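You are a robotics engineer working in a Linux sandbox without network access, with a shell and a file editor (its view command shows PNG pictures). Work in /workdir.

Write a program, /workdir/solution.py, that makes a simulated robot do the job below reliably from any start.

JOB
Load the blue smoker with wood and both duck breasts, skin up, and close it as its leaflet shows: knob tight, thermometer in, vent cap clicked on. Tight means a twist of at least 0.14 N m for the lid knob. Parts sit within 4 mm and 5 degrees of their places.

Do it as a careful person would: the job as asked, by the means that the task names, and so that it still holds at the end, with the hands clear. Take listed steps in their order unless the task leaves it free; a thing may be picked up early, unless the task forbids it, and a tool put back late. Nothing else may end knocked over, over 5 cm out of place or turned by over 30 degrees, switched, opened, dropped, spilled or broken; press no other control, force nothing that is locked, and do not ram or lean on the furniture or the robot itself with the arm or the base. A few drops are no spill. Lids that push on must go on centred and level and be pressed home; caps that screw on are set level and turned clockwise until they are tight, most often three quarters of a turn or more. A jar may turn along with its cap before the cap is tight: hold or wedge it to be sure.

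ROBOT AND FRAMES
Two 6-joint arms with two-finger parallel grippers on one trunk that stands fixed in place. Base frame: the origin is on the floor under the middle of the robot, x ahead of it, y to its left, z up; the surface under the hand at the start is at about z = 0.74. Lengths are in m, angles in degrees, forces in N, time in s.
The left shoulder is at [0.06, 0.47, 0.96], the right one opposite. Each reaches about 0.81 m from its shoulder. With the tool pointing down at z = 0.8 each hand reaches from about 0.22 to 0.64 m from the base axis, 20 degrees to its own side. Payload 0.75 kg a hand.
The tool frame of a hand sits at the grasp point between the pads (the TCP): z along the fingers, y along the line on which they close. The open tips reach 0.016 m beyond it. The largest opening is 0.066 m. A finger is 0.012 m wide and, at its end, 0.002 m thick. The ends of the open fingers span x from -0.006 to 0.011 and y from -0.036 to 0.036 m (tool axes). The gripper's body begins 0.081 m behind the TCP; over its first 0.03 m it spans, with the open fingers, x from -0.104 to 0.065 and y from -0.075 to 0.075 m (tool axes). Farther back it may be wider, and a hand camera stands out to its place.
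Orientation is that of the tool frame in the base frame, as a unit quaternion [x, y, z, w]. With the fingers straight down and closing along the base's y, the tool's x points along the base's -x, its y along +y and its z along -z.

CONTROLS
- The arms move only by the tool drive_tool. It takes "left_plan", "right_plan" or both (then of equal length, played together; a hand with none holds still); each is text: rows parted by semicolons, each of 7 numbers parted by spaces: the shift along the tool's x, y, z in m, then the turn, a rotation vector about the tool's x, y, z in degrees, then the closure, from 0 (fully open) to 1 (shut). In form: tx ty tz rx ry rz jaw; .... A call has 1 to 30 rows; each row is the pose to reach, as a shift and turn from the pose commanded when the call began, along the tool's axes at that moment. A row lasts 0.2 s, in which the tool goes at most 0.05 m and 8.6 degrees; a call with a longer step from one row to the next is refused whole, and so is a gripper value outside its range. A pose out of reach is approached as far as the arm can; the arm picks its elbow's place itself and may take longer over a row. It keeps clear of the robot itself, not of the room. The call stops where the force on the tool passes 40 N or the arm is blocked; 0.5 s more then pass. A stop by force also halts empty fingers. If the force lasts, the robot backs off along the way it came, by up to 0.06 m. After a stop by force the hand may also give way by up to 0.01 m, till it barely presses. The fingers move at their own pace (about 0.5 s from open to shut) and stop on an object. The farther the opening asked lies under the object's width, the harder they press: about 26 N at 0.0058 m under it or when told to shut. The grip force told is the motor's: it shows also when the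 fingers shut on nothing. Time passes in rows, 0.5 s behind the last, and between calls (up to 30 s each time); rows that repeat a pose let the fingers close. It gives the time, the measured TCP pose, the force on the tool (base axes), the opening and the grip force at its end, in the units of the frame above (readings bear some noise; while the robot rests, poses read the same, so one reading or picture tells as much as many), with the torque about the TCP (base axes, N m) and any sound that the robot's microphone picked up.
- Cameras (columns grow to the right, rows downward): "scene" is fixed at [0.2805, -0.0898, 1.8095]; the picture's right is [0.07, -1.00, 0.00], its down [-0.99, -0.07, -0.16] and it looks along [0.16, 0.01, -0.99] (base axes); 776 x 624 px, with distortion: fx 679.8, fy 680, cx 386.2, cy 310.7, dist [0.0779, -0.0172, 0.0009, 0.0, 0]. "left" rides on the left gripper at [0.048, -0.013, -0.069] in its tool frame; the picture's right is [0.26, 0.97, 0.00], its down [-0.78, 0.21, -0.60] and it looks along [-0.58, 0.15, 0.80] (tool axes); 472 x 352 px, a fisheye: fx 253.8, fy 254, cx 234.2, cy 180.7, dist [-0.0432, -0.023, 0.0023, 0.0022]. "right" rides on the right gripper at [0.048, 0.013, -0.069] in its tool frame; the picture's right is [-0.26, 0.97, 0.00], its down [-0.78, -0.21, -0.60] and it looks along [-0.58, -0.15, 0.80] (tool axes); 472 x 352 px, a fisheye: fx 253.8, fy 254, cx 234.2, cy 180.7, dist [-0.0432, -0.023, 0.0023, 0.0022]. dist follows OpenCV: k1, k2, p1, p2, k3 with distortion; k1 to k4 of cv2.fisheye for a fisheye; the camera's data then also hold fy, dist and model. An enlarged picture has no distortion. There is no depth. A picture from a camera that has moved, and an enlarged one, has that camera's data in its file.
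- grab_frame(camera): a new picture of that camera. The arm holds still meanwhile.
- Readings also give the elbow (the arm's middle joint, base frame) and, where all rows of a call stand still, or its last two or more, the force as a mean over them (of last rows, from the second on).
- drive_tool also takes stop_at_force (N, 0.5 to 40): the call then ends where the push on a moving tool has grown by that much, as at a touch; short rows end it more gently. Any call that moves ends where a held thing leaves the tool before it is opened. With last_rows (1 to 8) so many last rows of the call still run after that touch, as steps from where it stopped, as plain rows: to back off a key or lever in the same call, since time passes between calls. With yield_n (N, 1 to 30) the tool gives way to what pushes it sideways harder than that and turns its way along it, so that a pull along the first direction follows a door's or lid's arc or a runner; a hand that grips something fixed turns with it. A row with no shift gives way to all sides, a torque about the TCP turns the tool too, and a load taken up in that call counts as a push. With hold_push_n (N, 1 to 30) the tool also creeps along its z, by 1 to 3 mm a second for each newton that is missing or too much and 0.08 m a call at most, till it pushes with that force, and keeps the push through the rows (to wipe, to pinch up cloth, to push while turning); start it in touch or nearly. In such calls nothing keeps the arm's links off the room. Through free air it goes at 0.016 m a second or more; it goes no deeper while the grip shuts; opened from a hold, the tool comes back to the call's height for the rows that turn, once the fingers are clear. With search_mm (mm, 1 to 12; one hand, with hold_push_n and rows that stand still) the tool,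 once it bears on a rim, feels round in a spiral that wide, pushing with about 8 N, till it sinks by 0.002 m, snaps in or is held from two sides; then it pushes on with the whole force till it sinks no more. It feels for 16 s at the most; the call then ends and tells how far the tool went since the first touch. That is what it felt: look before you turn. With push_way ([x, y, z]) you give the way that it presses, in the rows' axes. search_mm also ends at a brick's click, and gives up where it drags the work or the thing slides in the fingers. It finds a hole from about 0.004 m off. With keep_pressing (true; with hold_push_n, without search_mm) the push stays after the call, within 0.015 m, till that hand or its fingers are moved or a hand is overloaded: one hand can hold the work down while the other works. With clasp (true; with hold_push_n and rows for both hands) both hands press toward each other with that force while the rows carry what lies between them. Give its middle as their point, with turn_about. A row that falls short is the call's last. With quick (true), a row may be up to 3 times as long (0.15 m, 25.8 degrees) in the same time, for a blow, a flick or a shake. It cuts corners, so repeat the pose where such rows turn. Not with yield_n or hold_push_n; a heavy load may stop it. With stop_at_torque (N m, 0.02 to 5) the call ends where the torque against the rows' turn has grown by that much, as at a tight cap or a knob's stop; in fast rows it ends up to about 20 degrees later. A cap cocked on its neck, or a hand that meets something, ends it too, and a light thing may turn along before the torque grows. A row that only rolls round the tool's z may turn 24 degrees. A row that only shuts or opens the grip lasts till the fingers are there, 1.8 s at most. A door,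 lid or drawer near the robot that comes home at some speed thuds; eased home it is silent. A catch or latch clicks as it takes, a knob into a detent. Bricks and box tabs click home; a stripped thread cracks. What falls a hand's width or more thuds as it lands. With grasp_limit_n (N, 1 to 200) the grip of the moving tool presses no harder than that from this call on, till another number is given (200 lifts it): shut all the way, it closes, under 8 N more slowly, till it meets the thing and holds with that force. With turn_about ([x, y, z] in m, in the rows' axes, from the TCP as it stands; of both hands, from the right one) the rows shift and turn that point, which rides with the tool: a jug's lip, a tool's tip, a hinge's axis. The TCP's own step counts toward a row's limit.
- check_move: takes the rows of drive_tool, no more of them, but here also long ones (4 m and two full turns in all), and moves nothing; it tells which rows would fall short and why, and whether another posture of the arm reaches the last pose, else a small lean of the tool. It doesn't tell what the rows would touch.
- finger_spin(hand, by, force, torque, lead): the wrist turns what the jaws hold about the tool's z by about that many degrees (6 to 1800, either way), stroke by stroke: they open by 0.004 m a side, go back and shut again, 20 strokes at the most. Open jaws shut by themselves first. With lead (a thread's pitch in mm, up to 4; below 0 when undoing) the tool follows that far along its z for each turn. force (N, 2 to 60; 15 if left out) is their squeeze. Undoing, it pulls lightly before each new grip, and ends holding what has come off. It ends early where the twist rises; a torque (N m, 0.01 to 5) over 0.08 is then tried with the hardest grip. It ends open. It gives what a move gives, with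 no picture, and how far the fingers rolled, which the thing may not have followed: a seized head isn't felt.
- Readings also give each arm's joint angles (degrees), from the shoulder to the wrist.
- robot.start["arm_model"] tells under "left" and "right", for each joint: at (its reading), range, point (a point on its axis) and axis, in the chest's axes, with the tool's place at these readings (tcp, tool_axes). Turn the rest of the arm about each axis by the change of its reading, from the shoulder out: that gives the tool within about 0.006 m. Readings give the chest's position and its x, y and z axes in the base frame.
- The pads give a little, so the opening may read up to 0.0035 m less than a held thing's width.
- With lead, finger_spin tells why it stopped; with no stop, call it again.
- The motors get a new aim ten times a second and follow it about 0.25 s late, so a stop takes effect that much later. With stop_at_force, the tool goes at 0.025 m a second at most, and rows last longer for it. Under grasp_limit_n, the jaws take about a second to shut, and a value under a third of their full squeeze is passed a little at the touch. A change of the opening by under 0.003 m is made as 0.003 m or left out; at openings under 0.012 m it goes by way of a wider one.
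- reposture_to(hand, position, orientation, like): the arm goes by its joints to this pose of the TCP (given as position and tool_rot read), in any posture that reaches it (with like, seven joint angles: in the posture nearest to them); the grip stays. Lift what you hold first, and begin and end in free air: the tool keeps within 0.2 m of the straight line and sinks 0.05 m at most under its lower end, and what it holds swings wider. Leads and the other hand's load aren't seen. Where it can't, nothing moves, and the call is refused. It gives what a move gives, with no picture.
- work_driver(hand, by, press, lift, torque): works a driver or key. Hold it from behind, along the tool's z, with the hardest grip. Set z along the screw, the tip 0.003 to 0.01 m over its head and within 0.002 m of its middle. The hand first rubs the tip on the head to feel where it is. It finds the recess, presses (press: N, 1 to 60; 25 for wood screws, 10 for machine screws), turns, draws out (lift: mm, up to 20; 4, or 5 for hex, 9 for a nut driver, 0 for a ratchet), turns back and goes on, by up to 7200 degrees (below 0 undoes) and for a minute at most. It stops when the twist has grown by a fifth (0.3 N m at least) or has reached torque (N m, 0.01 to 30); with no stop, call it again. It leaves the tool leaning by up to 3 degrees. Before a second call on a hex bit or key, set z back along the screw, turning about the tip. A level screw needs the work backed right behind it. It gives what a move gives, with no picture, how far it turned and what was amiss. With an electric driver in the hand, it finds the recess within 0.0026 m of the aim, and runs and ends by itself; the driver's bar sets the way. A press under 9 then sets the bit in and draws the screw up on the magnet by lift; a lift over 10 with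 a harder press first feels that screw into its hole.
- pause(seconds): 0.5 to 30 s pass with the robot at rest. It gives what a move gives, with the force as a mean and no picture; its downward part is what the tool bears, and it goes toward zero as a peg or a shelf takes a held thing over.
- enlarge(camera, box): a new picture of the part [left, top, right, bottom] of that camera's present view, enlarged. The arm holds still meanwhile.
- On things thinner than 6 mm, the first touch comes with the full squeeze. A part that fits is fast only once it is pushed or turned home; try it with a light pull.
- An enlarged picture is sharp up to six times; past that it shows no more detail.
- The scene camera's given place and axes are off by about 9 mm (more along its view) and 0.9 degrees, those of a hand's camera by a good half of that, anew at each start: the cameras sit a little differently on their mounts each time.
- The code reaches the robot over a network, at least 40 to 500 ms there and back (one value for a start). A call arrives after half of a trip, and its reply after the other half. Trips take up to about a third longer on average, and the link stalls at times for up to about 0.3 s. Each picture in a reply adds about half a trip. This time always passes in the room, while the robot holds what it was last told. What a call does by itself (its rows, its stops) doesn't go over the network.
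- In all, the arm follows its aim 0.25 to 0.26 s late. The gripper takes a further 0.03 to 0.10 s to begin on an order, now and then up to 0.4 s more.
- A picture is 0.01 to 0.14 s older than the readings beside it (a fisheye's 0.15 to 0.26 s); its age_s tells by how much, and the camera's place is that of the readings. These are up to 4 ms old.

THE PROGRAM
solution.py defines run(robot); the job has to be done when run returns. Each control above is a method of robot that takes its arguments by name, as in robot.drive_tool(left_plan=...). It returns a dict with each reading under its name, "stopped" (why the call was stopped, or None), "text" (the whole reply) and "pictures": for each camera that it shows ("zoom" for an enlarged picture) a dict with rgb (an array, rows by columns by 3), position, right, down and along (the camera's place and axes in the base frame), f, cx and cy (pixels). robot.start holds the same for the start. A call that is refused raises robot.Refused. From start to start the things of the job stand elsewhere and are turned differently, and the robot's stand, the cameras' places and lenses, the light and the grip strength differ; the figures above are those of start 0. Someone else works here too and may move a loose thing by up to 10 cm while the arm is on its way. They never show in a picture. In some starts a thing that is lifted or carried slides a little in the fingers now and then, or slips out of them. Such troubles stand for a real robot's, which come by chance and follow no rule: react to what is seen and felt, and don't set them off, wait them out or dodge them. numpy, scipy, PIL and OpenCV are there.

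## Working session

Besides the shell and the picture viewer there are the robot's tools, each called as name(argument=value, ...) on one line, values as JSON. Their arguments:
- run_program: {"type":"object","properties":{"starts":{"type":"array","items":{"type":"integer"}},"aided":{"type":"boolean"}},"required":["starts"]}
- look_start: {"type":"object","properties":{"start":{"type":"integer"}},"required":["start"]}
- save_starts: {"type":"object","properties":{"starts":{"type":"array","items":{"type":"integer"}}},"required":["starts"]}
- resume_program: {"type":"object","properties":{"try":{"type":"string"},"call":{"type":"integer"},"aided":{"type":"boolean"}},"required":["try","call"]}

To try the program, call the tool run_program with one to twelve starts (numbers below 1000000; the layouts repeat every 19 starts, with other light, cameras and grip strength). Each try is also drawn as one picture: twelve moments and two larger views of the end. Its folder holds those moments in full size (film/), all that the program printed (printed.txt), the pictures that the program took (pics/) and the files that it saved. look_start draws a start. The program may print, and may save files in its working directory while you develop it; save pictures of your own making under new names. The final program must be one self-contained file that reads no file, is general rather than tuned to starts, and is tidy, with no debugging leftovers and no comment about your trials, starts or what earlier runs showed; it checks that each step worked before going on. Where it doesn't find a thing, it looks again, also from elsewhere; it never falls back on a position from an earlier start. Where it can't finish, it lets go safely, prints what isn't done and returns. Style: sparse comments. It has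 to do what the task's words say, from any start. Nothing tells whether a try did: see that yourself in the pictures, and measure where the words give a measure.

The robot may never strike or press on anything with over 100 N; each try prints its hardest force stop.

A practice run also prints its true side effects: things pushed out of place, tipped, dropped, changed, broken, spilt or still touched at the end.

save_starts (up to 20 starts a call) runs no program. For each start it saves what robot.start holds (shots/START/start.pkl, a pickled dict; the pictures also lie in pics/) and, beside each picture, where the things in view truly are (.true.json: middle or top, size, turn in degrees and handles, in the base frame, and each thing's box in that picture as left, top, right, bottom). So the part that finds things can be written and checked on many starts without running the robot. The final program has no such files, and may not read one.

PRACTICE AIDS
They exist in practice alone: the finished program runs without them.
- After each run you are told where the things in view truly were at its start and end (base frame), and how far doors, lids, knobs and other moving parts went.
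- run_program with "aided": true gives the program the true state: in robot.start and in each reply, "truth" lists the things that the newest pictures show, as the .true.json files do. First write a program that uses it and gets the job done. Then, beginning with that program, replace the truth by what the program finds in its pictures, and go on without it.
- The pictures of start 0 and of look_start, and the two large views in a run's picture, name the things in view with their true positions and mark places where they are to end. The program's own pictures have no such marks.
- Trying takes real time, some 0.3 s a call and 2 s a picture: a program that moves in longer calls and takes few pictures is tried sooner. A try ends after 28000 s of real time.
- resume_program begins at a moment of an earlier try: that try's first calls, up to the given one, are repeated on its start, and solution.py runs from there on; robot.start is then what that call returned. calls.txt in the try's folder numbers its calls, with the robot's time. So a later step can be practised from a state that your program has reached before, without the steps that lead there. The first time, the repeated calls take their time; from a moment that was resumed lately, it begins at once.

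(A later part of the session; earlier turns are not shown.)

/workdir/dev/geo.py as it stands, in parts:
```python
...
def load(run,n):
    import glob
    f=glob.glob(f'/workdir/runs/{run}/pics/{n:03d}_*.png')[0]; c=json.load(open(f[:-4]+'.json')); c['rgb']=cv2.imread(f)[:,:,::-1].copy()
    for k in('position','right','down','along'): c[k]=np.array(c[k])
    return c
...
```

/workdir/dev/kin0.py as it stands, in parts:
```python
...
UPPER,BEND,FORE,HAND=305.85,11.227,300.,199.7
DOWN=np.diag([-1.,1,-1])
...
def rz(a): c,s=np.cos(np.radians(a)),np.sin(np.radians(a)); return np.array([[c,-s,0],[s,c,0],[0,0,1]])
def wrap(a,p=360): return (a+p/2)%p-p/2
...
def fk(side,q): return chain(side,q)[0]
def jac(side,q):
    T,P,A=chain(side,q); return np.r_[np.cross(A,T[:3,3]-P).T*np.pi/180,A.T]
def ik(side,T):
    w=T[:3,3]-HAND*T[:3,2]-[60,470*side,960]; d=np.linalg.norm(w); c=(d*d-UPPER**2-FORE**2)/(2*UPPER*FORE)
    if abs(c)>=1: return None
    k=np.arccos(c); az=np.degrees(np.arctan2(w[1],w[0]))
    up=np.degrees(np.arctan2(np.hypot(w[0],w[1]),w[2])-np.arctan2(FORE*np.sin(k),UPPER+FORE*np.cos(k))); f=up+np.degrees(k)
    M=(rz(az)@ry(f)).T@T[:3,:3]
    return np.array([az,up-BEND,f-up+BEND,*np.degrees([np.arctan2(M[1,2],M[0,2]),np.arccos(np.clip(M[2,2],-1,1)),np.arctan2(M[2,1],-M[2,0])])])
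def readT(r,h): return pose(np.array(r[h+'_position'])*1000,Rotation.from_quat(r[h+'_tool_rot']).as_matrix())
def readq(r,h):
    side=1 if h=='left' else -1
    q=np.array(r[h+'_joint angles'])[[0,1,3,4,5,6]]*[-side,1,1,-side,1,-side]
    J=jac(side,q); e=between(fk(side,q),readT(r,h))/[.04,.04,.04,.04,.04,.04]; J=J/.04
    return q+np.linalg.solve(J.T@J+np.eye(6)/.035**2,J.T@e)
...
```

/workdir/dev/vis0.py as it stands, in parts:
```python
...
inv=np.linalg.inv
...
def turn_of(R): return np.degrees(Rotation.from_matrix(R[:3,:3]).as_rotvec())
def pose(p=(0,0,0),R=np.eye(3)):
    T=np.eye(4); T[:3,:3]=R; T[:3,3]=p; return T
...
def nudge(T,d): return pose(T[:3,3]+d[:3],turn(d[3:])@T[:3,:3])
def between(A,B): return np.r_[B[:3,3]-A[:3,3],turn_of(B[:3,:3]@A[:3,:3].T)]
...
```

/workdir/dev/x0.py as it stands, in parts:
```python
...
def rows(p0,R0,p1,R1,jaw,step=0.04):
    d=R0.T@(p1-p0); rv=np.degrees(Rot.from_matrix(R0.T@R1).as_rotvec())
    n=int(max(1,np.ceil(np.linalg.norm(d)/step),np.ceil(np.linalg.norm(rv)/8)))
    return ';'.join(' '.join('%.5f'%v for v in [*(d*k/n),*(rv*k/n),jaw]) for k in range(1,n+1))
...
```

View /workdir/dev/v.png

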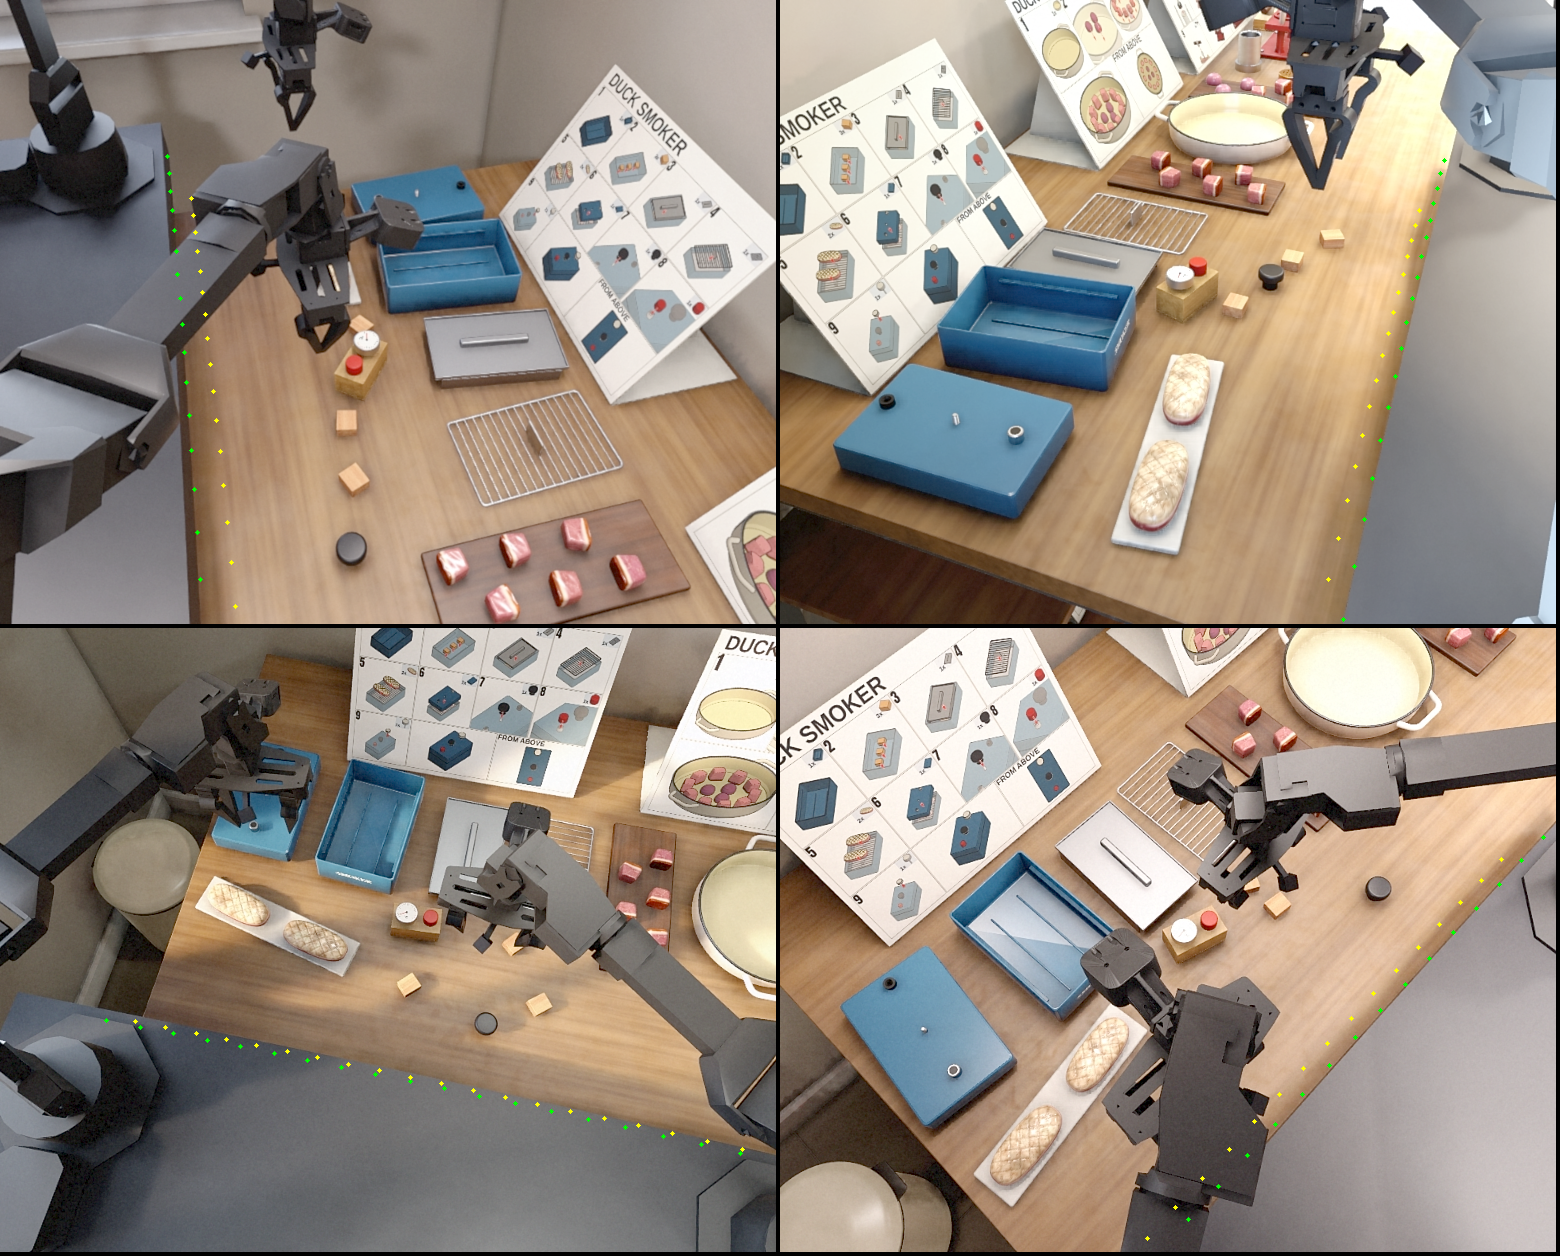

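```bash
cd /workdir
cd dev; cat > arm1.py <<'E'
import pickle
np.set_printoptions(precision=1,suppress=True,linewidth=170)
LAG=np.array([[-.14,.12],[.41,3.35],[-.1,.8],[-.15,.15],[-.22,.34],[-.33,.28]])
def loads(side,q):
    rad=fk(side,q)[:3,2]@rz(q[0])[:,0]; up,fo=np.sin(np.radians([q[1]+BEND,q[1]+q[2]]))
    return np.array([1,max(.2,up*.6+fo*.4+rad*.1),max(.2,fo+rad*.25),1,1,1])
class Arm:
    def __init__(s,robot,h,log):
        s.robot,s.h,s.log=robot,h,log; s.side=1 if h=='left' else -1; s.r=robot.start; s.jaw=0; s.way=np.zeros(6,int); s.extra=np.zeros(6); s.qc=s.q-s.lag(s.q,s.way)
    @property
    def q(s): return readq(s.r,s.h)
    @property
    def T(s): return readT(s.r,s.h)
    def lag(s,q,way): return LAG[range(6),way]*loads(s.side,q)+s.extra
    def repost(s,T):
        q0=s.q; s.r=s.robot.reposture_to(hand=s.h,position=list(T[:3,3]/1000),orientation=list(Rotation.from_matrix(T[:3,:3]).as_quat())); s.qc=ik(s.side,T); s.way=(s.qc<q0)*1; s.log.append(('repost',s.h,s.qc,s.r))
    def park(s): s.repost(pose([50,s.side*200,1030],rz(-s.side*90)@DOWN))
    def play(s,Q,jaw=None,**kw):
        if jaw is not None: s.jaw=jaw
        for i in range(0,len(Q),30):
            B=inv(fk(s.side,s.qc)); rows=[]
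            for q in Q[i:i+30]:
                D=B@fk(s.side,q); rows.append([*D[:3,3]/1000,*turn_of(D),s.jaw])
            s.r=s.robot.drive_tool(**{s.h+'_plan':';'.join(' '.join('%.6f'%v for v in r) for r in rows)},**kw)
            prev=s.qc; s.qc=Q[i:i+30][-1].copy(); s.log.append(('go',s.h,s.qc,s.r,prev))
            if 'out of reach' in s.r['text'] or s.r['stopped']:
                print('!!',s.r['stopped'],[l for l in s.r['text'].split('\n') if 'reach' in l]); return False
        return True
    def follow(s,Q,hold=1,**kw):
        last=s.q; rows=[]; prev=s.qc
        for q in Q:
            moved=abs(q-last)>.04; s.way=np.where(moved,q<last,s.way); last=np.where(moved,q,last); c=q-s.lag(q,s.way)
            d=between(fk(s.side,prev),fk(s.side,c)); n=int(max(np.linalg.norm(d[:3])/45,np.linalg.norm(d[3:])/8.2))+1
            rows+=list(np.linspace(prev,c,n+1)[1:]); prev=c
        return s.play(rows+[prev]*hold,**kw)
    def go(s,T,step=25,**kw):
        A=s.T; d=between(A,T); n=int(max(np.linalg.norm(d[:3])/step,np.linalg.norm(d[3:])/(step*.3)))+1
        Q=[ik(s.side,nudge(A,d*t)) for t in np.linspace(0,1,n+1)[1:]]
        return s.follow(Q,**kw)
    def settle(s,T,n=3,tol=1.):
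        q=ik(s.side,T)
        for i in range(n):
            d=between(s.T,T)
            if np.linalg.norm(d[:3])<tol and np.linalg.norm(d[3:])<.6: break
            e=q-s.q; move=abs(e)>[.05,.05,.07,.2,.15,.3]; way=np.where(move,e<0,s.way)
            c=np.where(move,np.where(way==s.way,s.qc+e,q-s.lag(q,way)),s.qc); s.way=way
            s.play(list(np.linspace(s.qc,c,3)[1:])+[c])
        return between(s.T,T)
    def grip(s,jaw,**kw): s.play([s.qc]*3,jaw=jaw,**kw); return s.r[s.h+'_gripper_width']*1000
    def snap(s,cam=None):
        r=s.robot.grab_frame(camera=cam or s.h); s.log.append(('snap',s.h,s.qc,r)); return r
    def zoom(s,box,cam=None):
        r=s.robot.enlarge(camera=cam or s.h,box=box); s.log.append(('zoom',s.h,s.qc,r)); return r
def thing(r,name): return [t for t in r['truth'] if t['name']==name]
def tpose(t): return pose([t['centre'][0]*1000,t['centre'][1]*1000,t['foot_top_z'][0]*1000],rz(t['yaw']))
E
cat > x4.py <<'E'
def run(robot):
    log=[('start',None,None,robot.start)]
    L,R=Arm(robot,'left',log),Arm(robot,'right',log)
    try:
        L.park();R.park()
        P=tpose(thing(L.snap('scene'),'smoker pan')[0]); G=pose([0,-101.5,40],rz(180)@DOWN)
        up=lambda T,h: nudge(T,np.r_[0,0,h,0,0,0])
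        L.repost(pose([400,250,950],DOWN)); L.jaw=.3
        def mv(T,**kw):
            L.go(T,**kw); a=between(L.T,T); print(a,L.settle(T),L.q,L.r['left_contact_force'])
        mv(up(P@G,80)); L.snap(); mv(P@G,step=10); L.snap(); print(L.grip(1),L.r['left_grip_force'])
        mv(up(P@G,90),step=10); print(thing(L.snap('scene'),'smoker pan'),L.r['left_gripper_width']); L.snap(); print(wrap(L.q-L.qc))
        N=pose([285,0,740],rz(180))
        mv(up(N@G,90),step=15); print(thing(L.snap('scene'),'smoker pan'))
        for h in (30,20,10,5,0,-5): L.go(up(N@G,h),step=8); print(h,between(L.T,up(N@G,h)),L.r['left_contact_force'])
        L.grip(.3); mv(up(N@G,90)); L.park(); print(thing(L.snap('scene'),'smoker pan'))
    finally:
        pickle.dump(log,open('log.pkl','wb'))
E
./mk.sh vis0.py kin0.py arm1.py x4.py; head -c 300 ../solution.py; cat mk.sh
```

```text
import numpy as np, cv2
from scipy.spatial.transform import Rotation
inv=np.linalg.inv
EX,EY,EZ=np.eye(3)
def turn(v): return cv2.Rodrigues(np.radians(np.asarray(v,float)))[0]
def turn_of(R): return np.degrees(Rotation.from_matrix(R[:3,:3]).as_rotvec())
def pose(p=(0,0,0),R=np.eye(3)):
    T=np.eye(#!/bin/bash
cd /workdir/dev; cat "$@" | grep -v -E '^from (vis0|kin0|arm0) import' > ../solution.py
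```

run_program(starts=[6], aided=true)

```text
start 6: the program crashed; ended at 22 s after 17 calls; force stops 5, the hardest at 43 N; side effects: sm pan is still touched; picture: runs/010_start6/film.png
truly, at the start (base frame, m): smoker pan middle [0.589, 0.183, 0.771], turned -97.0 degrees; cherry wood block middle [0.375, -0.054, 0.748], turned 80.0 degrees; cherry wood block middle [0.431, 0.106, 0.748], turned 125.0 degrees; cherry wood block middle [0.367, -0.139, 0.748], turned -65.0 degrees; drip guard middle [0.608, 0.016, 0.758], turned -98.0 degrees; wire smoker grid middle [0.606, -0.142, 0.755], turned -87.0 degrees; cured duck breast middle [0.416, 0.374, 0.761], turned -93.0 degrees; cured duck breast middle [0.414, 0.23, 0.761], turned -89.0 degrees; smoker lid middle [0.592, 0.356, 0.766], turned -87.0 degrees; lid thermometer middle [0.426, 0.038, 0.772], turned -129.0 degrees; lid knob middle [0.344, -0.227, 0.754], turned -109.0 degrees; vent cap middle [0.4, 0.007, 0.788], turned 51.0 degrees; thermometer stand middle [0.414, 0.024, 0.76], turned -129.0 degrees; narrow meat board middle [0.415, 0.302, 0.744], turned -91.0 degrees; smoked duck chunk middle [0.449, -0.274, 0.762], turned 99.0 degrees; smoked duck chunk middle [0.523, -0.274, 0.762], turned 90.0 degrees
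truly, at the end (base frame, m): smoker pan middle [0.565, 0.195, 0.771], turned -97.0 degrees; cherry wood block middle [0.375, -0.054, 0.748], turned 80.0 degrees; cherry wood block middle [0.431, 0.106, 0.748], turned 125.0 degrees; cherry wood block middle [0.367, -0.139, 0.748], turned -65.0 degrees; drip guard middle [0.608, 0.016, 0.758], turned -98.0 degrees; wire smoker grid middle [0.606, -0.142, 0.755], turned -87.0 degrees; cured duck breast middle [0.416, 0.374, 0.761], turned -93.0 degrees; cured duck breast middle [0.414, 0.23, 0.761], turned -89.0 degrees; smoker lid middle [0.592, 0.356, 0.766], turned -87.0 degrees; lid thermometer middle [0.426, 0.038, 0.772], turned -129.0 degrees; lid knob middle [0.344, -0.227, 0.754], turned -109.0 degrees; vent cap middle [0.4, 0.007, 0.788], turned 51.0 degrees; narrow meat board middle [0.415, 0.302, 0.744], turned -91.0 degrees; thermometer stand middle [0.414, 0.024, 0.76], turned -129.0 degrees; duck smoker leaflet middle [0.829, 0.1, 0.873], turned -90.0 degrees
9.0, 1.5]
[-0.6 -0.1  0.6  0.1  0.2 -0. ] [-0.6 -0.1  0.6  0.1  0.2 -0. ] [ -32.6   44.1   77.1    0.    58.6 -115.6] [1.5, -1.2, 4.1]
3.0 21.5
!! stopped in row 9 (left hand): the force on the tool passed its limit at 40 N (the readings are from after the stop); the commanded pose is now the measured one []
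!! stopped in row 3 (left hand): the force on the tool passed its limit at 40 N (the readings are from after the stop); the commanded pose is now the measured one []
!! stopped in row 3 (left hand): the force on the tool passed its limit at 40 N (the readings are from after the stop); the commanded pose is now the measured one []
!! stopped in row 3 (left hand): the force on the tool passed its limit at 40 N (the readings are from after the stop); the commanded pose is now the measured one []
[ 9.3 -5.5 68.3 -2.4 -3.9  0.8] [ 17.9 -11.3  64.   -3.4  -5.8   1.1] [ -32.6   42.    75.6   -0.2   69.1 -114.5] [0.1, -0.4, -1.6]
[{'name': 'smoker pan', 'centre': [0.569, 0.195, 0.785], 'size': [0.136, 0.206, 0.062], 'yaw': -96.0, 'tilt': 8, 'foot_top_z': [0.74, 0.829]}] 0.0029
[  0.2  28.   10.   -0.  -11.3   4.5]
!! stopped in row 5 (left hand): the force on the tool passed its limit at 43 N (the readings are from after the stop); the commanded pose is now the measured one []
Traceback (most recent call last):
  File "solution.py", line 201, in run
    mv(up(N@G,90),step=15); print(thing(L.snap('scene'),'smoker pan'))
    ~~^^^^^^^^^^^^^^^^^^^^
  File "solution.py", line 197, in mv
    L.go(T,**kw); a=between(L.T,T); print(a,L.settle(T),L.q,L.r['left_contact_force'])
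                                            ~~~~~~~~^^^
  File "solution.py", line 179, in settle
    s.play(list(np.linspace(s.qc,c,3)[1:])+[c])
    ~~~~~~^^^^^^^^^^^^^^^^^^^^^^^^^^^^^^^^^^^^^
  File "solution.py", line 156, in play
    s.r=s.robot.drive_tool(**{s.h+'_plan':';'.join(' '.join('%.6f'%v for v in r) for r in rows)},**kw)
        ~~~~~~~~~~~~~~~~~~^^^^^^^^^^^^^^^^^^^^^^^^^^^^^^^^^^^^^^^^^^^^^^^^^^^^^^^^^^^^^^^^^^^^^^^^^^^^
Refused: row 1 steps farther than a row can; nothing moved
```

View /workdir/runs/010_start6/film.png

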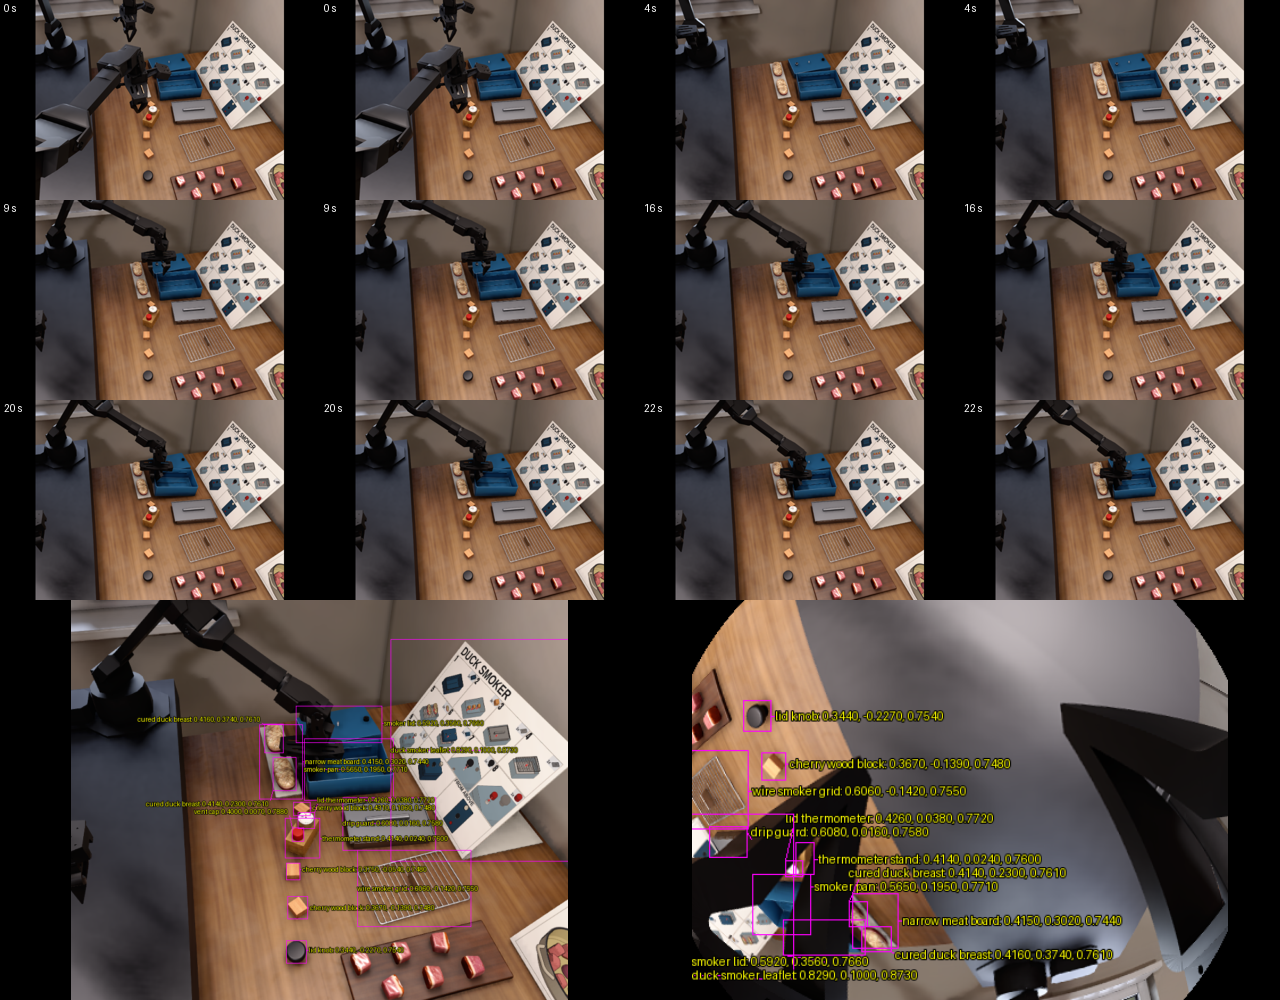

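```bash
cd /workdir/dev; head -5 ../runs/010_start6/printed.txt; cat > b3.py <<'E'
from kin0 import *
import pickle,sys
np.set_printoptions(precision=1,suppress=True,linewidth=190)
log=pickle.load(open(f'/workdir/runs/{sys.argv[1]}/log.pkl','rb'))
for e in log:
    if e[0]=='go':
        h=e[1]; side=1 if h=='left' else -1; r=e[3]; q=readq(r,h); W=np.r_[r[h+'_contact_force'],r[h+'_torque']]; J=jac(side,q).copy(); J[:3]*=.18/np.pi
        print(r['clock'],readT(r,h)[:3,3],'dev',wrap(q-e[2]),'F',W[:3],'tau',J.T@W, (r['stopped'] or '')[:20])
E
python3 b3.py 010_start6
```

```text
[-0.5 -0.2  0.1 -0.2  0.  -0. ] [-0.5 -0.2  0.1 -0.2  0.  -0. ] [ -32.7   36.9   73.5    0.1   69.6 -115.7] [-13.2, 9.0, 1.5]
[-0.6 -0.1  0.6  0.1  0.2 -0. ] [-0.6 -0.1  0.6  0.1  0.2 -0. ] [ -32.6   44.1   77.1    0.    58.6 -115.6] [1.5, -1.2, 4.1]
3.0 21.5
!! stopped in row 9 (left hand): the force on the tool passed its limit at 40 N (the readings are from after the stop); the commanded pose is now the measured one []
!! stopped in row 3 (left hand): the force on the tool passed its limit at 40 N (the readings are from after the stop); the commanded pose is now the measured one []
9.4 [488.8 195.6 859.9] dev [-0.1  0.4  0.7 -0.  -0.2  0.2] F [-13.2   9.    1.5] tau [0.2 0.9 4.5 0.  3.2 0. ] 
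12.0 [488.9 195.5 779.4] dev [-0.1  0.3  0.1  0.2 -0.1 -0.3] F [ 1.5 -1.2  4.1] tau [-0.  -2.1 -1.4 -0.2 -0.1 -0.1] 
13.6 [489.1 195.8 778.3] dev [-0.1  0.4  0.1  0.3 -0.3  0.2] F [-1.4  2.   6.9] tau [ 0.3 -3.3 -1.2  0.1  0.2  0.1] 
16.0 [479.  200.9 801.7] dev [ 0.1  9.5  2.5 -0.  -4.2  1.2] F [ 0.9 -1.8 -2. ] tau [-0.6  1.   0.2 -0.  -0.1  0. ] stopped in row 9 (le
17.2 [474.3 204.  800.8] dev [ 0.1 16.1  4.8 -0.  -7.3  2.3] F [ 2.4 -2.7 -2.1] tau [-0.5  0.6 -0.5 -0.  -0.6  0. ] stopped in row 3 (le
18.4 [472.5 205.5 806. ] dev [ 0.2 22.2  7.2  0.1 -9.4  3.3] F [ 0.3  0.8 -1.9] tau [ 0.3  1.   0.5  0.1 -0.   0.1] stopped in row 3 (le
19.7 [470.4 206.7 806. ] dev [  0.2  28.   10.   -0.  -11.3   4.5] F [ 0.1 -0.4 -1.6] tau [-0.2  0.8  0.4  0.  -0.   0.1] stopped in row 3 (le
21.6 [465.3 208.8 759.9] dev [ 25.8  27.5 -21.7   0.5   6.1 -56.1] F [ 2.  -2.5  5.9] tau [-0.4 -5.  -3.9 -0.  -1.9 -0.1] stopped in row 5 (le
```

```bash
cd /workdir/dev; cat > b4.py <<'E'
from kin0 import *
import pickle
np.set_printoptions(precision=2,suppress=True,linewidth=190)
for run in('009_start3','009_start8'):
  log=pickle.load(open(f'/workdir/runs/{run}/log.pkl','rb'))
  for h,side in(('left',1),('right',-1)):
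    G=[e for e in log if e[0]=='go' and e[1]==h]
    for mode in('pos','full0.1','full.3','full1'):
        X=[];Y=[]
        for e in G:
            r=e[3]; q=readq(r,h); d=wrap(q-e[2]); J=jac(side,q).copy(); J[:3]*=.18/np.pi
            if mode=='pos': M=np.linalg.pinv(J[:3].T)
            else:
                lam={'full0.1':.02,'full.3':.07,'full1':.2}[mode]; M=(inv(J@J.T+lam**2*np.eye(6))@J)[:3]
            rad=fk(side,q)[:3,2]@rz(q[0])[:,0]; up,fo=np.sin(np.radians([q[1]+BEND,q[1]+q[2]]))
            cols=[M[:,j]*d[j] for j in (0,1,2,4)]+[M[:,1]*up,M[:,1]*fo,M[:,2]*fo,M[:,1]*rad,M[:,2]*rad]
            X.append(np.array(cols).T); Y.append(r[h+'_contact_force'])
        X=np.vstack(X);Y=np.concatenate(Y); c=np.linalg.lstsq(X,Y,rcond=None)[0]; print(run,h,mode,c,'res',(Y-X@c).std().round(2),Y.std().round(1))
E
python3 b4.py; cat ../runs/010_start6/calls.txt | cut -c1-200 | sed -n 10,14p
```

```text
009_start3 left pos [  0.56   3.8    9.7    7.25  -5.06   0.7    1.65  -7.25 -14.89] res 7.28 12.5
009_start3 left full0.1 [ 0.42  3.36  0.2  -2.11 -4.24  0.45  1.63 -6.54 -4.98] res 5.02 12.5
009_start3 left full.3 [ 0.45  4.87  0.07  0.41 -7.07  0.7   2.49 -8.16 -5.89] res 5.48 12.5
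009_start3 left full1 [  0.63   5.79   9.47   4.81 -10.26   1.46   0.72  -5.35  -8.04] res 7.93 12.5
009_start3 right pos [ 1.84  1.89  9.84  1.12 -2.87  1.61 -3.34 -4.74  0.99] res 5.2 9.9
009_start3 right full0.1 [ 1.51  3.3   0.45  0.6  -0.25 -3.6   0.24 -1.15 -0.89] res 3.76 9.9
009_start3 right full.3 [ 1.63  3.26  2.34  0.64 -2.34 -1.72 -0.38 -1.89 -0.48] res 4.01 9.9
009_start3 right full1 [ 2.27  3.77 12.41  1.   -5.23  0.32 -4.15 -3.03  3.06] res 5.04 9.9
009_start8 left pos [  1.45   2.19  12.24   3.77   0.02  -1.6    2.32  -3.15 -16.17] res 4.75 10.4
009_start8 left full0.1 [ 1.13  2.75  1.04  2.26  0.02 -3.54  0.56  0.11 -1.88] res 3.26 10.4
009_start8 left full.3 [ 1.23  3.02  3.64  0.73 -2.02 -2.3   1.01 -0.63 -5.06] res 3.29 10.4
009_start8 left full1 [  1.77   4.02  16.16   1.41  -2.29  -3.22   4.06  -1.06 -20.88] res 4.92 10.4
009_start8 right pos [  1.25   2.16  12.11   5.43  -0.39  -0.94   1.33  -3.21 -14.08] res 4.64 10.2
009_start8 right full0.1 [ 1.03  2.67  2.39 -1.17 -2.93 -0.33  0.18 -3.73 -2.93] res 3.55 10.2
009_start8 right full.3 [ 1.11  3.1   3.25 -0.17 -2.57 -1.26  0.53 -2.84 -3.81] res 3.71 10.2
009_start8 right full1 [ 1.5   4.37 10.92  2.09 -2.29 -3.16  1.66 -1.13 -9.92] res 4.85 10.2
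10 16.0 s drive_tool
11 17.2 s drive_tool
12 18.4 s drive_tool
13 19.7 s drive_tool
14 19.8 s grab_frame
```

```bash
cd /workdir/dev; cat > b4.py <<'E'
from kin0 import *
import pickle
np.set_printoptions(precision=2,suppress=True,linewidth=190)
for run in('009_start3','009_start8'):
  log=pickle.load(open(f'/workdir/runs/{run}/log.pkl','rb'))
  for h,side in(('left',1),('right',-1)):
    G=[e for e in log if e[0]=='go' and e[1]==h]
    for lam,ws in((0.001,1),(.02,1),(.04,1),(.02,.3),(.05,.3),(.02,3)):
        X=[];Y=[];sg=np.zeros(6)
        for e in G:
            r=e[3]; q=readq(r,h); d=wrap(q-e[2]); J=jac(side,q).copy(); J[:3]*=.18/np.pi; J[3:]*=ws
            M=(inv(J@J.T+lam**2*np.eye(6))@J)[:3]; dq=e[2]-e[4]; sg=np.where(abs(dq)>1,np.sign(dq),sg)
            rad=fk(side,q)[:3,2]@rz(q[0])[:,0]; up,fo=np.sin(np.radians([q[1]+BEND,q[1]+q[2]]))
            cols=[M[:,j]*d[j] for j in (0,1,2,4)]+[M[:,1]*up,M[:,1]*fo,M[:,2]*fo]+[M[:,j]*sg[j] for j in (0,1,2,4)]+[M[:,j] for j in (0,1,2,4)]
            X.append(np.array(cols).T); Y.append(r[h+'_contact_force'])
        X=np.vstack(X);Y=np.concatenate(Y); c=np.linalg.lstsq(X,Y,rcond=None)[0]; print(run[-1],h[0],lam,ws,c,'res',(Y-X@c).std().round(2))
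E
python3 b4.py
```

```text
3 l 0.001 1 [  0.02  -0.06   0.42  -0.27   2.87  -8.65  -7.13  -0.15  -2.43  -1.24  -0.24   0.06  -4.53  -4.61 -11.52] res 2.95
3 l 0.02 1 [  1.64   0.65   0.06   0.21   0.98  -4.15  -5.8   -0.04  -1.83  -1.41  -0.16   0.08 -89.1  -86.2  -92.2 ] res 2.8
3 l 0.04 1 [  0.65   2.15  -0.69   1.3   -3.1    5.35  -4.57  -0.11  -0.59  -1.82  -0.05   0.07 -48.71 -38.21 -43.64] res 2.64
3 l 0.02 0.3 [  1.18   1.63  -0.56   0.98  -1.92   2.13   0.26  -0.07  -0.86  -1.64   0.03   0.08 -71.65 -68.3  -69.79] res 2.68
3 l 0.05 0.3 [ -0.4    3.17  -0.97   2.3   -5.69  10.15 -11.52  -0.19   0.12  -2.17  -0.22   0.07  -1.17  19.69   8.33] res 2.7
3 l 0.02 3 [  0.21   0.53   0.13   0.12   1.34  -4.92  -6.6   -0.14  -1.95  -1.38  -0.18   0.07 -17.75 -14.87 -21.46] res 2.81
3 r 0.001 1 [  0.45   2.32  -1.26   1.15  -0.58  -1.49   1.21  -0.28  -0.46  -1.37  -0.01  -0.09 -38.21 -37.83 -37.5 ] res 2.28
3 r 0.02 1 [  1.77   2.07  -0.87   0.87  -1.41  -0.36  -0.    -0.11  -0.67  -1.38  -0.12  -0.12 -92.85 -91.24 -92.03] res 2.13
3 r 0.04 1 [  0.19   1.71  -0.24   0.57  -2.59   1.22  -2.59  -0.33  -1.02  -1.5   -0.26  -0.1  -29.59 -25.53 -28.62] res 1.99
3 r 0.02 0.3 [  0.8    1.74  -0.3    0.46  -2.59   1.27  -0.29  -0.24  -0.94  -1.33  -0.25  -0.1  -53.72 -51.39 -52.85] res 2.03
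3 r 0.05 0.3 [-0.86  1.75 -0.21  0.94 -2.4   1.15 -6.9  -0.49 -0.99 -1.88 -0.28 -0.09 11.62 19.18 13.13] res 1.98
3 r 0.02 3 [  0.61   2.13  -0.97   0.94  -1.21  -0.64   0.03  -0.26  -0.63  -1.39  -0.1   -0.1  -45.28 -43.78 -44.46] res 2.15
8 l 0.001 1 [  1.36   1.86   0.28   1.54  -0.26  -7.5   -0.46  -0.08  -0.3   -0.72  -0.27   0.06 -32.15 -37.2  -37.45] res 2.62
8 l 0.02 1 [  2.75   2.05   0.25   1.46  -1.17  -4.62   1.11   0.02  -0.13  -0.86  -0.2    0.02 -94.9  -98.94 -97.86] res 2.55
8 l 0.04 1 [  1.36   2.53   0.23   1.3   -2.67   1.03   3.83  -0.08   0.3   -1.21  -0.03   0.06 -38.84 -40.28 -36.74] res 2.48
8 l 0.02 0.3 [  1.41   2.2    0.16   1.44  -2.39  -1.27   3.85  -0.08   0.02  -0.99  -0.15   0.06 -38.8  -42.56 -39.39] res 2.52
8 l 0.05 0.3 [ 0.42  2.99  0.4   1.22 -2.92  4.9   3.65 -0.16  0.73 -1.57  0.1   0.09 -0.65  1.84  5.96] res 2.49
8 l 0.02 3 [  1.56   2.02   0.27   1.46  -0.86  -5.41   0.41  -0.06  -0.16  -0.83  -0.22   0.05 -42.35 -46.4  -45.84] res 2.57
8 r 0.001 1 [  0.62   2.48  -0.06   0.02  -1.29  -6.18  -2.3   -0.07   0.36  -1.5   -0.01  -0.   -18.07 -19.53 -21.86] res 2.46
8 r 0.02 1 [  0.62   2.58  -0.13   0.13  -1.42  -6.44  -2.61  -0.07   0.41  -1.57  -0.04  -0.   -17.95 -19.23 -21.96] res 2.45
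8 r 0.04 1 [-0.05  2.81 -0.29  0.38 -1.66 -7.27 -4.1  -0.15  0.51 -1.77 -0.13 -0.03 26.66 26.19 22.03] res 2.46
8 r 0.02 0.3 [ 0.31  2.61 -0.17  0.2  -1.47 -6.48 -2.75 -0.1   0.43 -1.61 -0.06 -0.02  1.78  0.63 -2.26] res 2.45
8 r 0.05 0.3 [ -0.12   2.79  -0.22   0.68  -1.31  -8.23 -11.37  -0.16   0.42  -2.05  -0.2   -0.04  31.89  36.26  27.2 ] res 2.48
8 r 0.02 3 [  0.61   2.57  -0.12   0.12  -1.41  -6.44  -2.67  -0.07   0.4   -1.57  -0.04  -0.   -17.7  -18.95 -21.7 ] res 2.45
```

```bash
cd /workdir/dev; python3 - <<'E'
s=open('arm1.py').read()
s=s.replace("""if 'reach' in l]); return False""","""if 'reach' in l]); s.way[1]=0; s.qc=s.q; s.qc[1]-=s.lag(s.q,s.way)[1]; return False""")
s=s.replace("print('!!',s.r['stopped'],","print('!!',(s.r['stopped'] or '')[:90],")
open('arm1.py','w').write(s)
E
cat > x4.py <<'E'
def run(robot):
    log=[('start',None,None,robot.start)]
    L,R=Arm(robot,'left',log),Arm(robot,'right',log)
    try:
        L.park();R.park()
        P=tpose(thing(L.snap('scene'),'smoker pan')[0]); G=pose([0,-101.5,40],rz(180)@DOWN)
        up=lambda T,h: nudge(T,np.r_[0,0,h,0,0,0])
        L.repost(pose([400,250,950],DOWN)); L.jaw=.3
        def mv(T,**kw):
            L.go(T,**kw); a=between(L.T,T); print(a,L.settle(T),L.q,L.r['left_contact_force'])
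        mv(up(P@G,80)); mv(P@G,step=10); print(L.grip(1),L.r['left_grip_force'])
        for i in range(1,16):
            T=up(P@G,i*7); q=ik(1,T); L.extra[:]=np.array([0,1.5,.6,0,.3,0])*min(1,i/4); L.way[1:3]=1
            c=q-L.lag(q,L.way)
            L.play(list(np.linspace(L.qc,c,7)[1:])); print(i,between(T,L.T),wrap(L.q-L.qc),L.r['left_contact_force'],L.r['left_torque'],L.r['left_gripper_width'])
        print(thing(L.snap('scene'),'smoker pan'),L.r['left_gripper_width']); L.snap()
        N=pose([285,0,740],rz(180))
        L.go(up(N@G,105),step=6); print(thing(L.snap('scene'),'smoker pan'),wrap(L.q-L.qc))
        for h in (60,30,20,10,5,0,-5): L.go(up(N@G,h),step=5); print(h,between(up(N@G,h),L.T),wrap(L.q-L.qc),L.r['left_contact_force'])
        L.extra[:]=0
        L.grip(.3); mv(up(N@G,90)); L.park(); print(thing(L.snap('scene'),'smoker pan'))
    finally:
        pickle.dump(log,open('log.pkl','wb'))
E
./mk.sh vis0.py kin0.py arm1.py x4.py
```

```text
(no output)
```

run_program(starts=[6], aided=true)

```text
start 6: the program ran to its end; ended at 86 s after 47 calls; force stops 10, the hardest at 40 N; side effects: none; picture: runs/011_start6/film.png
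truly, at the start (base frame, m): smoker pan middle [0.589, 0.183, 0.771], turned -97.0 degrees; cherry wood block middle [0.375, -0.054, 0.748], turned 80.0 degrees; cherry wood block middle [0.431, 0.106, 0.748], turned 125.0 degrees; cherry wood block middle [0.367, -0.139, 0.748], turned -65.0 degrees; drip guard middle [0.608, 0.016, 0.758], turned -98.0 degrees; wire smoker grid middle [0.606, -0.142, 0.755], turned -87.0 degrees; cured duck breast middle [0.416, 0.374, 0.761], turned -93.0 degrees; cured duck breast middle [0.414, 0.23, 0.761], turned -89.0 degrees; smoker lid middle [0.592, 0.356, 0.766], turned -87.0 degrees; lid thermometer middle [0.426, 0.038, 0.772], turned -129.0 degrees; lid knob middle [0.344, -0.227, 0.754], turned -109.0 degrees; vent cap middle [0.4, 0.007, 0.788], turned 51.0 degrees; thermometer stand middle [0.414, 0.024, 0.76], turned -129.0 degrees; narrow meat board middle [0.415, 0.302, 0.744], turned -91.0 degrees; smoked duck chunk middle [0.449, -0.274, 0.762], turned 99.0 degrees; smoked duck chunk middle [0.523, -0.274, 0.762], turned 90.0 degrees
truly, at the end (base frame, m): smoker pan middle [0.345, 0.007, 0.782], turned -155.0 degrees; cherry wood block middle [0.316, -0.127, 0.748], turned 99.0 degrees; cherry wood block middle [0.387, 0.047, 0.751], turned 94.0 degrees; cherry wood block middle [0.367, -0.139, 0.748], turned -65.0 degrees; drip guard middle [0.589, -0.037, 0.758], turned -72.0 degrees; wire smoker grid middle [0.612, -0.164, 0.755], turned -78.0 degrees; cured duck breast middle [0.416, 0.374, 0.761], turned -93.0 degrees; cured duck breast middle [0.369, 0.23, 0.758], turned -101.0 degrees; smoker lid middle [0.592, 0.356, 0.766], turned -87.0 degrees; lid thermometer middle [0.279, -0.077, 0.772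], turned -136.0 degrees; lid knob middle [0.344, -0.227, 0.754], turned -109.0 degrees; vent cap middle [0.258, -0.1, 0.788], turned 45.0 degrees; thermometer stand middle [0.264, -0.089, 0.76], turned -137.0 degrees
 hand): the force on the tool passed its limit at 40 N (the readings []
10 [ -4.2   2.5 -42.6   1.7   2.9  -1. ] [0.  1.8 0.  0.  0.  0. ] [2.1, -3.0, -3.7] [0.22, 0.34, -0.13] 0.003
!! stopped in row 6 (left hand): the force on the tool passed its limit at 40 N (the readings []
11 [ -5.5   2.8 -46.8   1.9   3.4  -0.8] [0.  1.8 0.  0.  0.  0. ] [5.3, -2.2, -4.1] [0.06, 0.4, -0.11] 0.003
!! stopped in row 6 (left hand): the force on the tool passed its limit at 40 N (the readings []
12 [ -5.5   2.6 -49.9   2.2   3.8  -0.8] [0.  1.8 0.  0.  0.  0. ] [1.2, -0.1, -3.6] [0.02, 0.33, -0.09] 0.0032
!! stopped in row 6 (left hand): the force on the tool passed its limit at 40 N (the readings []
13 [ -6.3   3.4 -55.1   2.4   4.2  -1. ] [0.  1.8 0.  0.  0.  0. ] [4.3, -2.6, -3.5] [0.19, 0.4, -0.11] 0.0032
!! stopped in row 6 (left hand): the force on the tool passed its limit at 40 N (the readings []
14 [ -5.4   3.  -55.9   2.7   4.5  -1. ] [0.  1.8 0.  0.  0.  0. ] [4.0, -3.2, -4.2] [0.12, 0.36, -0.13] 0.0034
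!! stopped in row 6 (left hand): the force on the tool passed its limit at 40 N (the readings []
15 [ -6.1   3.5 -62.3   2.9   4.7  -1. ] [0.  1.8 0.  0.  0.  0. ] [3.1, -2.2, -4.3] [0.14, 0.34, -0.1] 0.0034
[{'name': 'smoker pan', 'centre': [0.579, 0.19, 0.79], 'size': [0.136, 0.206, 0.062], 'yaw': -97.0, 'tilt': 11, 'foot_top_z': [0.74, 0.841]}] 0.0034
!! stopped in row 5 (left hand): the force on the tool passed its limit at 40 N (the readings []
[{'name': 'smoker pan', 'centre': [0.568, 0.188, 0.783], 'size': [0.136, 0.206, 0.062], 'yaw': -97.0, 'tilt': 7, 'foot_top_z': [0.74, 0.826]}] [0.  1.8 0.  0.  0.  0. ]
60 [ 4.2  5.4 -4.   0.1  0.2  2.6] [ 1.1  4.   1.2 -0.1 -0.  -1.9] [12.3, -13.2, -16.6]
30 [ 6.8  2.2  9.5 -1.1 -0.9  1.3] [ 1.   0.2  1.1 -0.   0.2 -0.8] [1.1, 4.1, 4.9]
20 [ 7.8 -1.2 11.3 -1.9 -0.9  1.7] [ 1.   0.2  1.4 -0.1 -0.  -1. ] [-3.0, 12.6, 3.3]
10 [ 9.5 -2.6 18.2 -2.3 -1.5  1.7] [ 1.  -0.7  1.4 -0.   0.3 -1.3] [-8.3, 19.8, 13.1]
5 [12.4 -5.4 23.1 -3.2 -2.1  1.4] [ 1.1 -1.2  1.2  0.2 -0.1 -0.7] [-0.1, 7.3, 18.3]
0 [13.2 -6.1 27.5 -3.4 -2.2  1.5] [ 1.2 -1.8  0.5  0.2 -0.4 -0.8] [-2.2, 13.4, 20.5]
-5 [13.9 -8.1 30.5 -3.9 -2.2  1.6] [ 1.2 -2.1  1.  -0.1  0.3 -0.6] [-7.0, 18.9, 23.6]
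[ 1.5 -3.5  1.8 -0.1 -0.2  0.2] [ 2.4 -6.8  4.7 -1.  -0.5  0.7] [-58.4  22.3  97.7   0.1  61.2 -57.7] [-1.0, 1.3, 3.3]
[{'name': 'smoker pan', 'centre': [0.345, 0.007, 0.782], 'size': [0.136, 0.206, 0.062], 'yaw': -155.0, 'tilt': 10, 'foot_top_z': [0.74, 0.824]}]
```

```bash
cd /workdir; cut -c1-170 runs/011_start6/printed.txt | head -22
```

```text
[-1.   0.3  0.2 -0.1  0.1 -0. ] [-0.3 -0.8 -0.4 -0.2  0.  -0.2] [ -32.6   36.8   73.5    0.    69.7 -115.7] [1.4, 0.1, 4.5]
[0.2 0.7 0.9 0.2 0.1 0.4] [-1.3  1.4 -1.5  0.3  0.4 -0.4] [ -32.7   44.    76.7   -0.1   58.9 -115.9] [5.6, -3.9, -6.3]
3.0 22.2
1 [ 1.3 -1.8 -4.3 -0.3 -0.2 -0.5] [-0.2  3.7  0.7  0.  -0.4  0.8] [3.5, -2.8, -9.9] [-0.38, -0.5, -0.23] 0.003
2 [ 2.  -2.1 -5.  -0.4 -0.5 -0.5] [-0.2  4.2  0.8  0.1 -0.5  0.8] [11.2, -7.8, -16.7] [-0.19, -0.19, -0.24] 0.003
3 [ 1.6 -2.  -7.3 -0.2 -0.2 -0.5] [-0.2  4.9  0.8  0.1 -0.3  0.8] [13.7, -8.6, -20.4] [-0.28, -0.09, -0.21] 0.003
4 [  1.4  -2.  -11.5   0.    0.2  -0.4] [-0.2  5.9  0.7  0.  -0.2  0.7] [12.3, -8.4, -24.0] [-0.19, -0.13, -0.28] 0.003
5 [  0.7  -1.3 -16.2   0.2   0.6  -0.4] [-0.1  6.5  0.6 -0.  -0.2  0.7] [17.5, -12.3, -27.2] [-0.17, -0.12, -0.26] 0.003
6 [ -0.7  -0.1 -22.1   0.6   1.1  -0.4] [-0.1  7.   0.8 -0.  -0.4  0.8] [22.1, -14.3, -29.4] [-0.19, -0.14, -0.21] 0.003
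!! stopped in row 6 (left hand): the force on the tool passed its limit at 40 N (the readings []
7 [ -1.8   0.8 -28.    0.7   1.5  -0.7] [0.  1.8 0.  0.  0.  0. ] [3.5, -1.9, -3.4] [0.15, 0.4, -0.15] 0.003
!! stopped in row 6 (left hand): the force on the tool passed its limit at 40 N (the readings []
8 [ -2.1   0.5 -31.1   1.1   1.9  -0.7] [0.  1.8 0.  0.  0.  0. ] [1.5, -2.1, -3.1] [0.11, 0.41, -0.12] 0.003
!! stopped in row 6 (left hand): the force on the tool passed its limit at 40 N (the readings []
9 [ -3.5   1.7 -36.8   1.4   2.4  -0.8] [0.  1.8 0.  0.  0.  0. ] [2.1, -0.6, -3.5] [0.07, 0.43, -0.1] 0.003
!! stopped in row 6 (left hand): the force on the tool passed its limit at 40 N (the readings []
10 [ -4.2   2.5 -42.6   1.7   2.9  -1. ] [0.  1.8 0.  0.  0.  0. ] [2.1, -3.0, -3.7] [0.22, 0.34, -0.13] 0.003
!! stopped in row 6 (left hand): the force on the tool passed its limit at 40 N (the readings []
11 [ -5.5   2.8 -46.8   1.9   3.4  -0.8] [0.  1.8 0.  0.  0.  0. ] [5.3, -2.2, -4.1] [0.06, 0.4, -0.11] 0.003
!! stopped in row 6 (left hand): the force on the tool passed its limit at 40 N (the readings []
12 [ -5.5   2.6 -49.9   2.2   3.8  -0.8] [0.  1.8 0.  0.  0.  0. ] [1.2, -0.1, -3.6] [0.02, 0.33, -0.09] 0.0032
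!! stopped in row 6 (left hand): the force on the tool passed its limit at 40 N (the readings []
```

```bash
cd /workdir
cd dev; cat > x4.py <<'E'
def run(robot):
    log=[('start',None,None,robot.start)]
    L,R=Arm(robot,'left',log),Arm(robot,'right',log)
    def rep(tag): print(tag,L.T[:3,3],wrap(L.q-L.qc)[[0,1,2,4]],L.r['left_contact_force'],L.r['left_torque'],L.r['left_gripper_width'])
    def pan(): t=thing(L.snap('scene'),'smoker pan')[0]; print('   ',t['centre'],t['tilt'],t['foot_top_z'])
    def step(d,n=6): L.play(list(np.linspace(L.qc,L.qc+d,n+1)[1:])+[L.qc+d])
    try:
        L.park();R.park()
        P=tpose(thing(L.snap('scene'),'smoker pan')[0]); G=pose([0,-101.5,35],rz(180)@DOWN)
        up=lambda T,h: nudge(T,np.r_[0,0,h,0,0,0])
        L.repost(pose([400,250,950],DOWN)); L.jaw=.3
        L.go(up(P@G,80)); L.go(P@G,step=10); L.settle(P@G); L.grip(1); rep('grip')
        L.go(nudge(P@G,np.r_[-22,5,0,0,0,0]),step=5); rep('pull')
        step(np.array([0,-2,0,0,0,0.])); rep('pre')
        for i in range(8): step(np.array([0,0,-2.5,0,2.5,0])); rep('e%d'%i)
        pan()
        for i in range(4): step(np.array([0,0,0,0,-3,0])); rep('w-%d'%i)
        pan(); L.snap()
        for i in range(7): step(np.array([0,-1,0,0,1,0])); rep('s%d'%i)
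        pan()
        for i in range(5): step(np.array([0,0,1.5,0,-1.5,0])); rep('e+%d'%i)
        for i in range(4): step(np.array([0,0,-1.5,0,1.5,0])); rep('e-%d'%i)
        for i in range(7): step(np.array([0,1,0,0,-1,0])); rep('s+%d'%i)
        pan()
    finally:
        pickle.dump(log,open('log.pkl','wb'))
E
./mk.sh vis0.py kin0.py arm1.py x4.py
```

```text
(no output)
```

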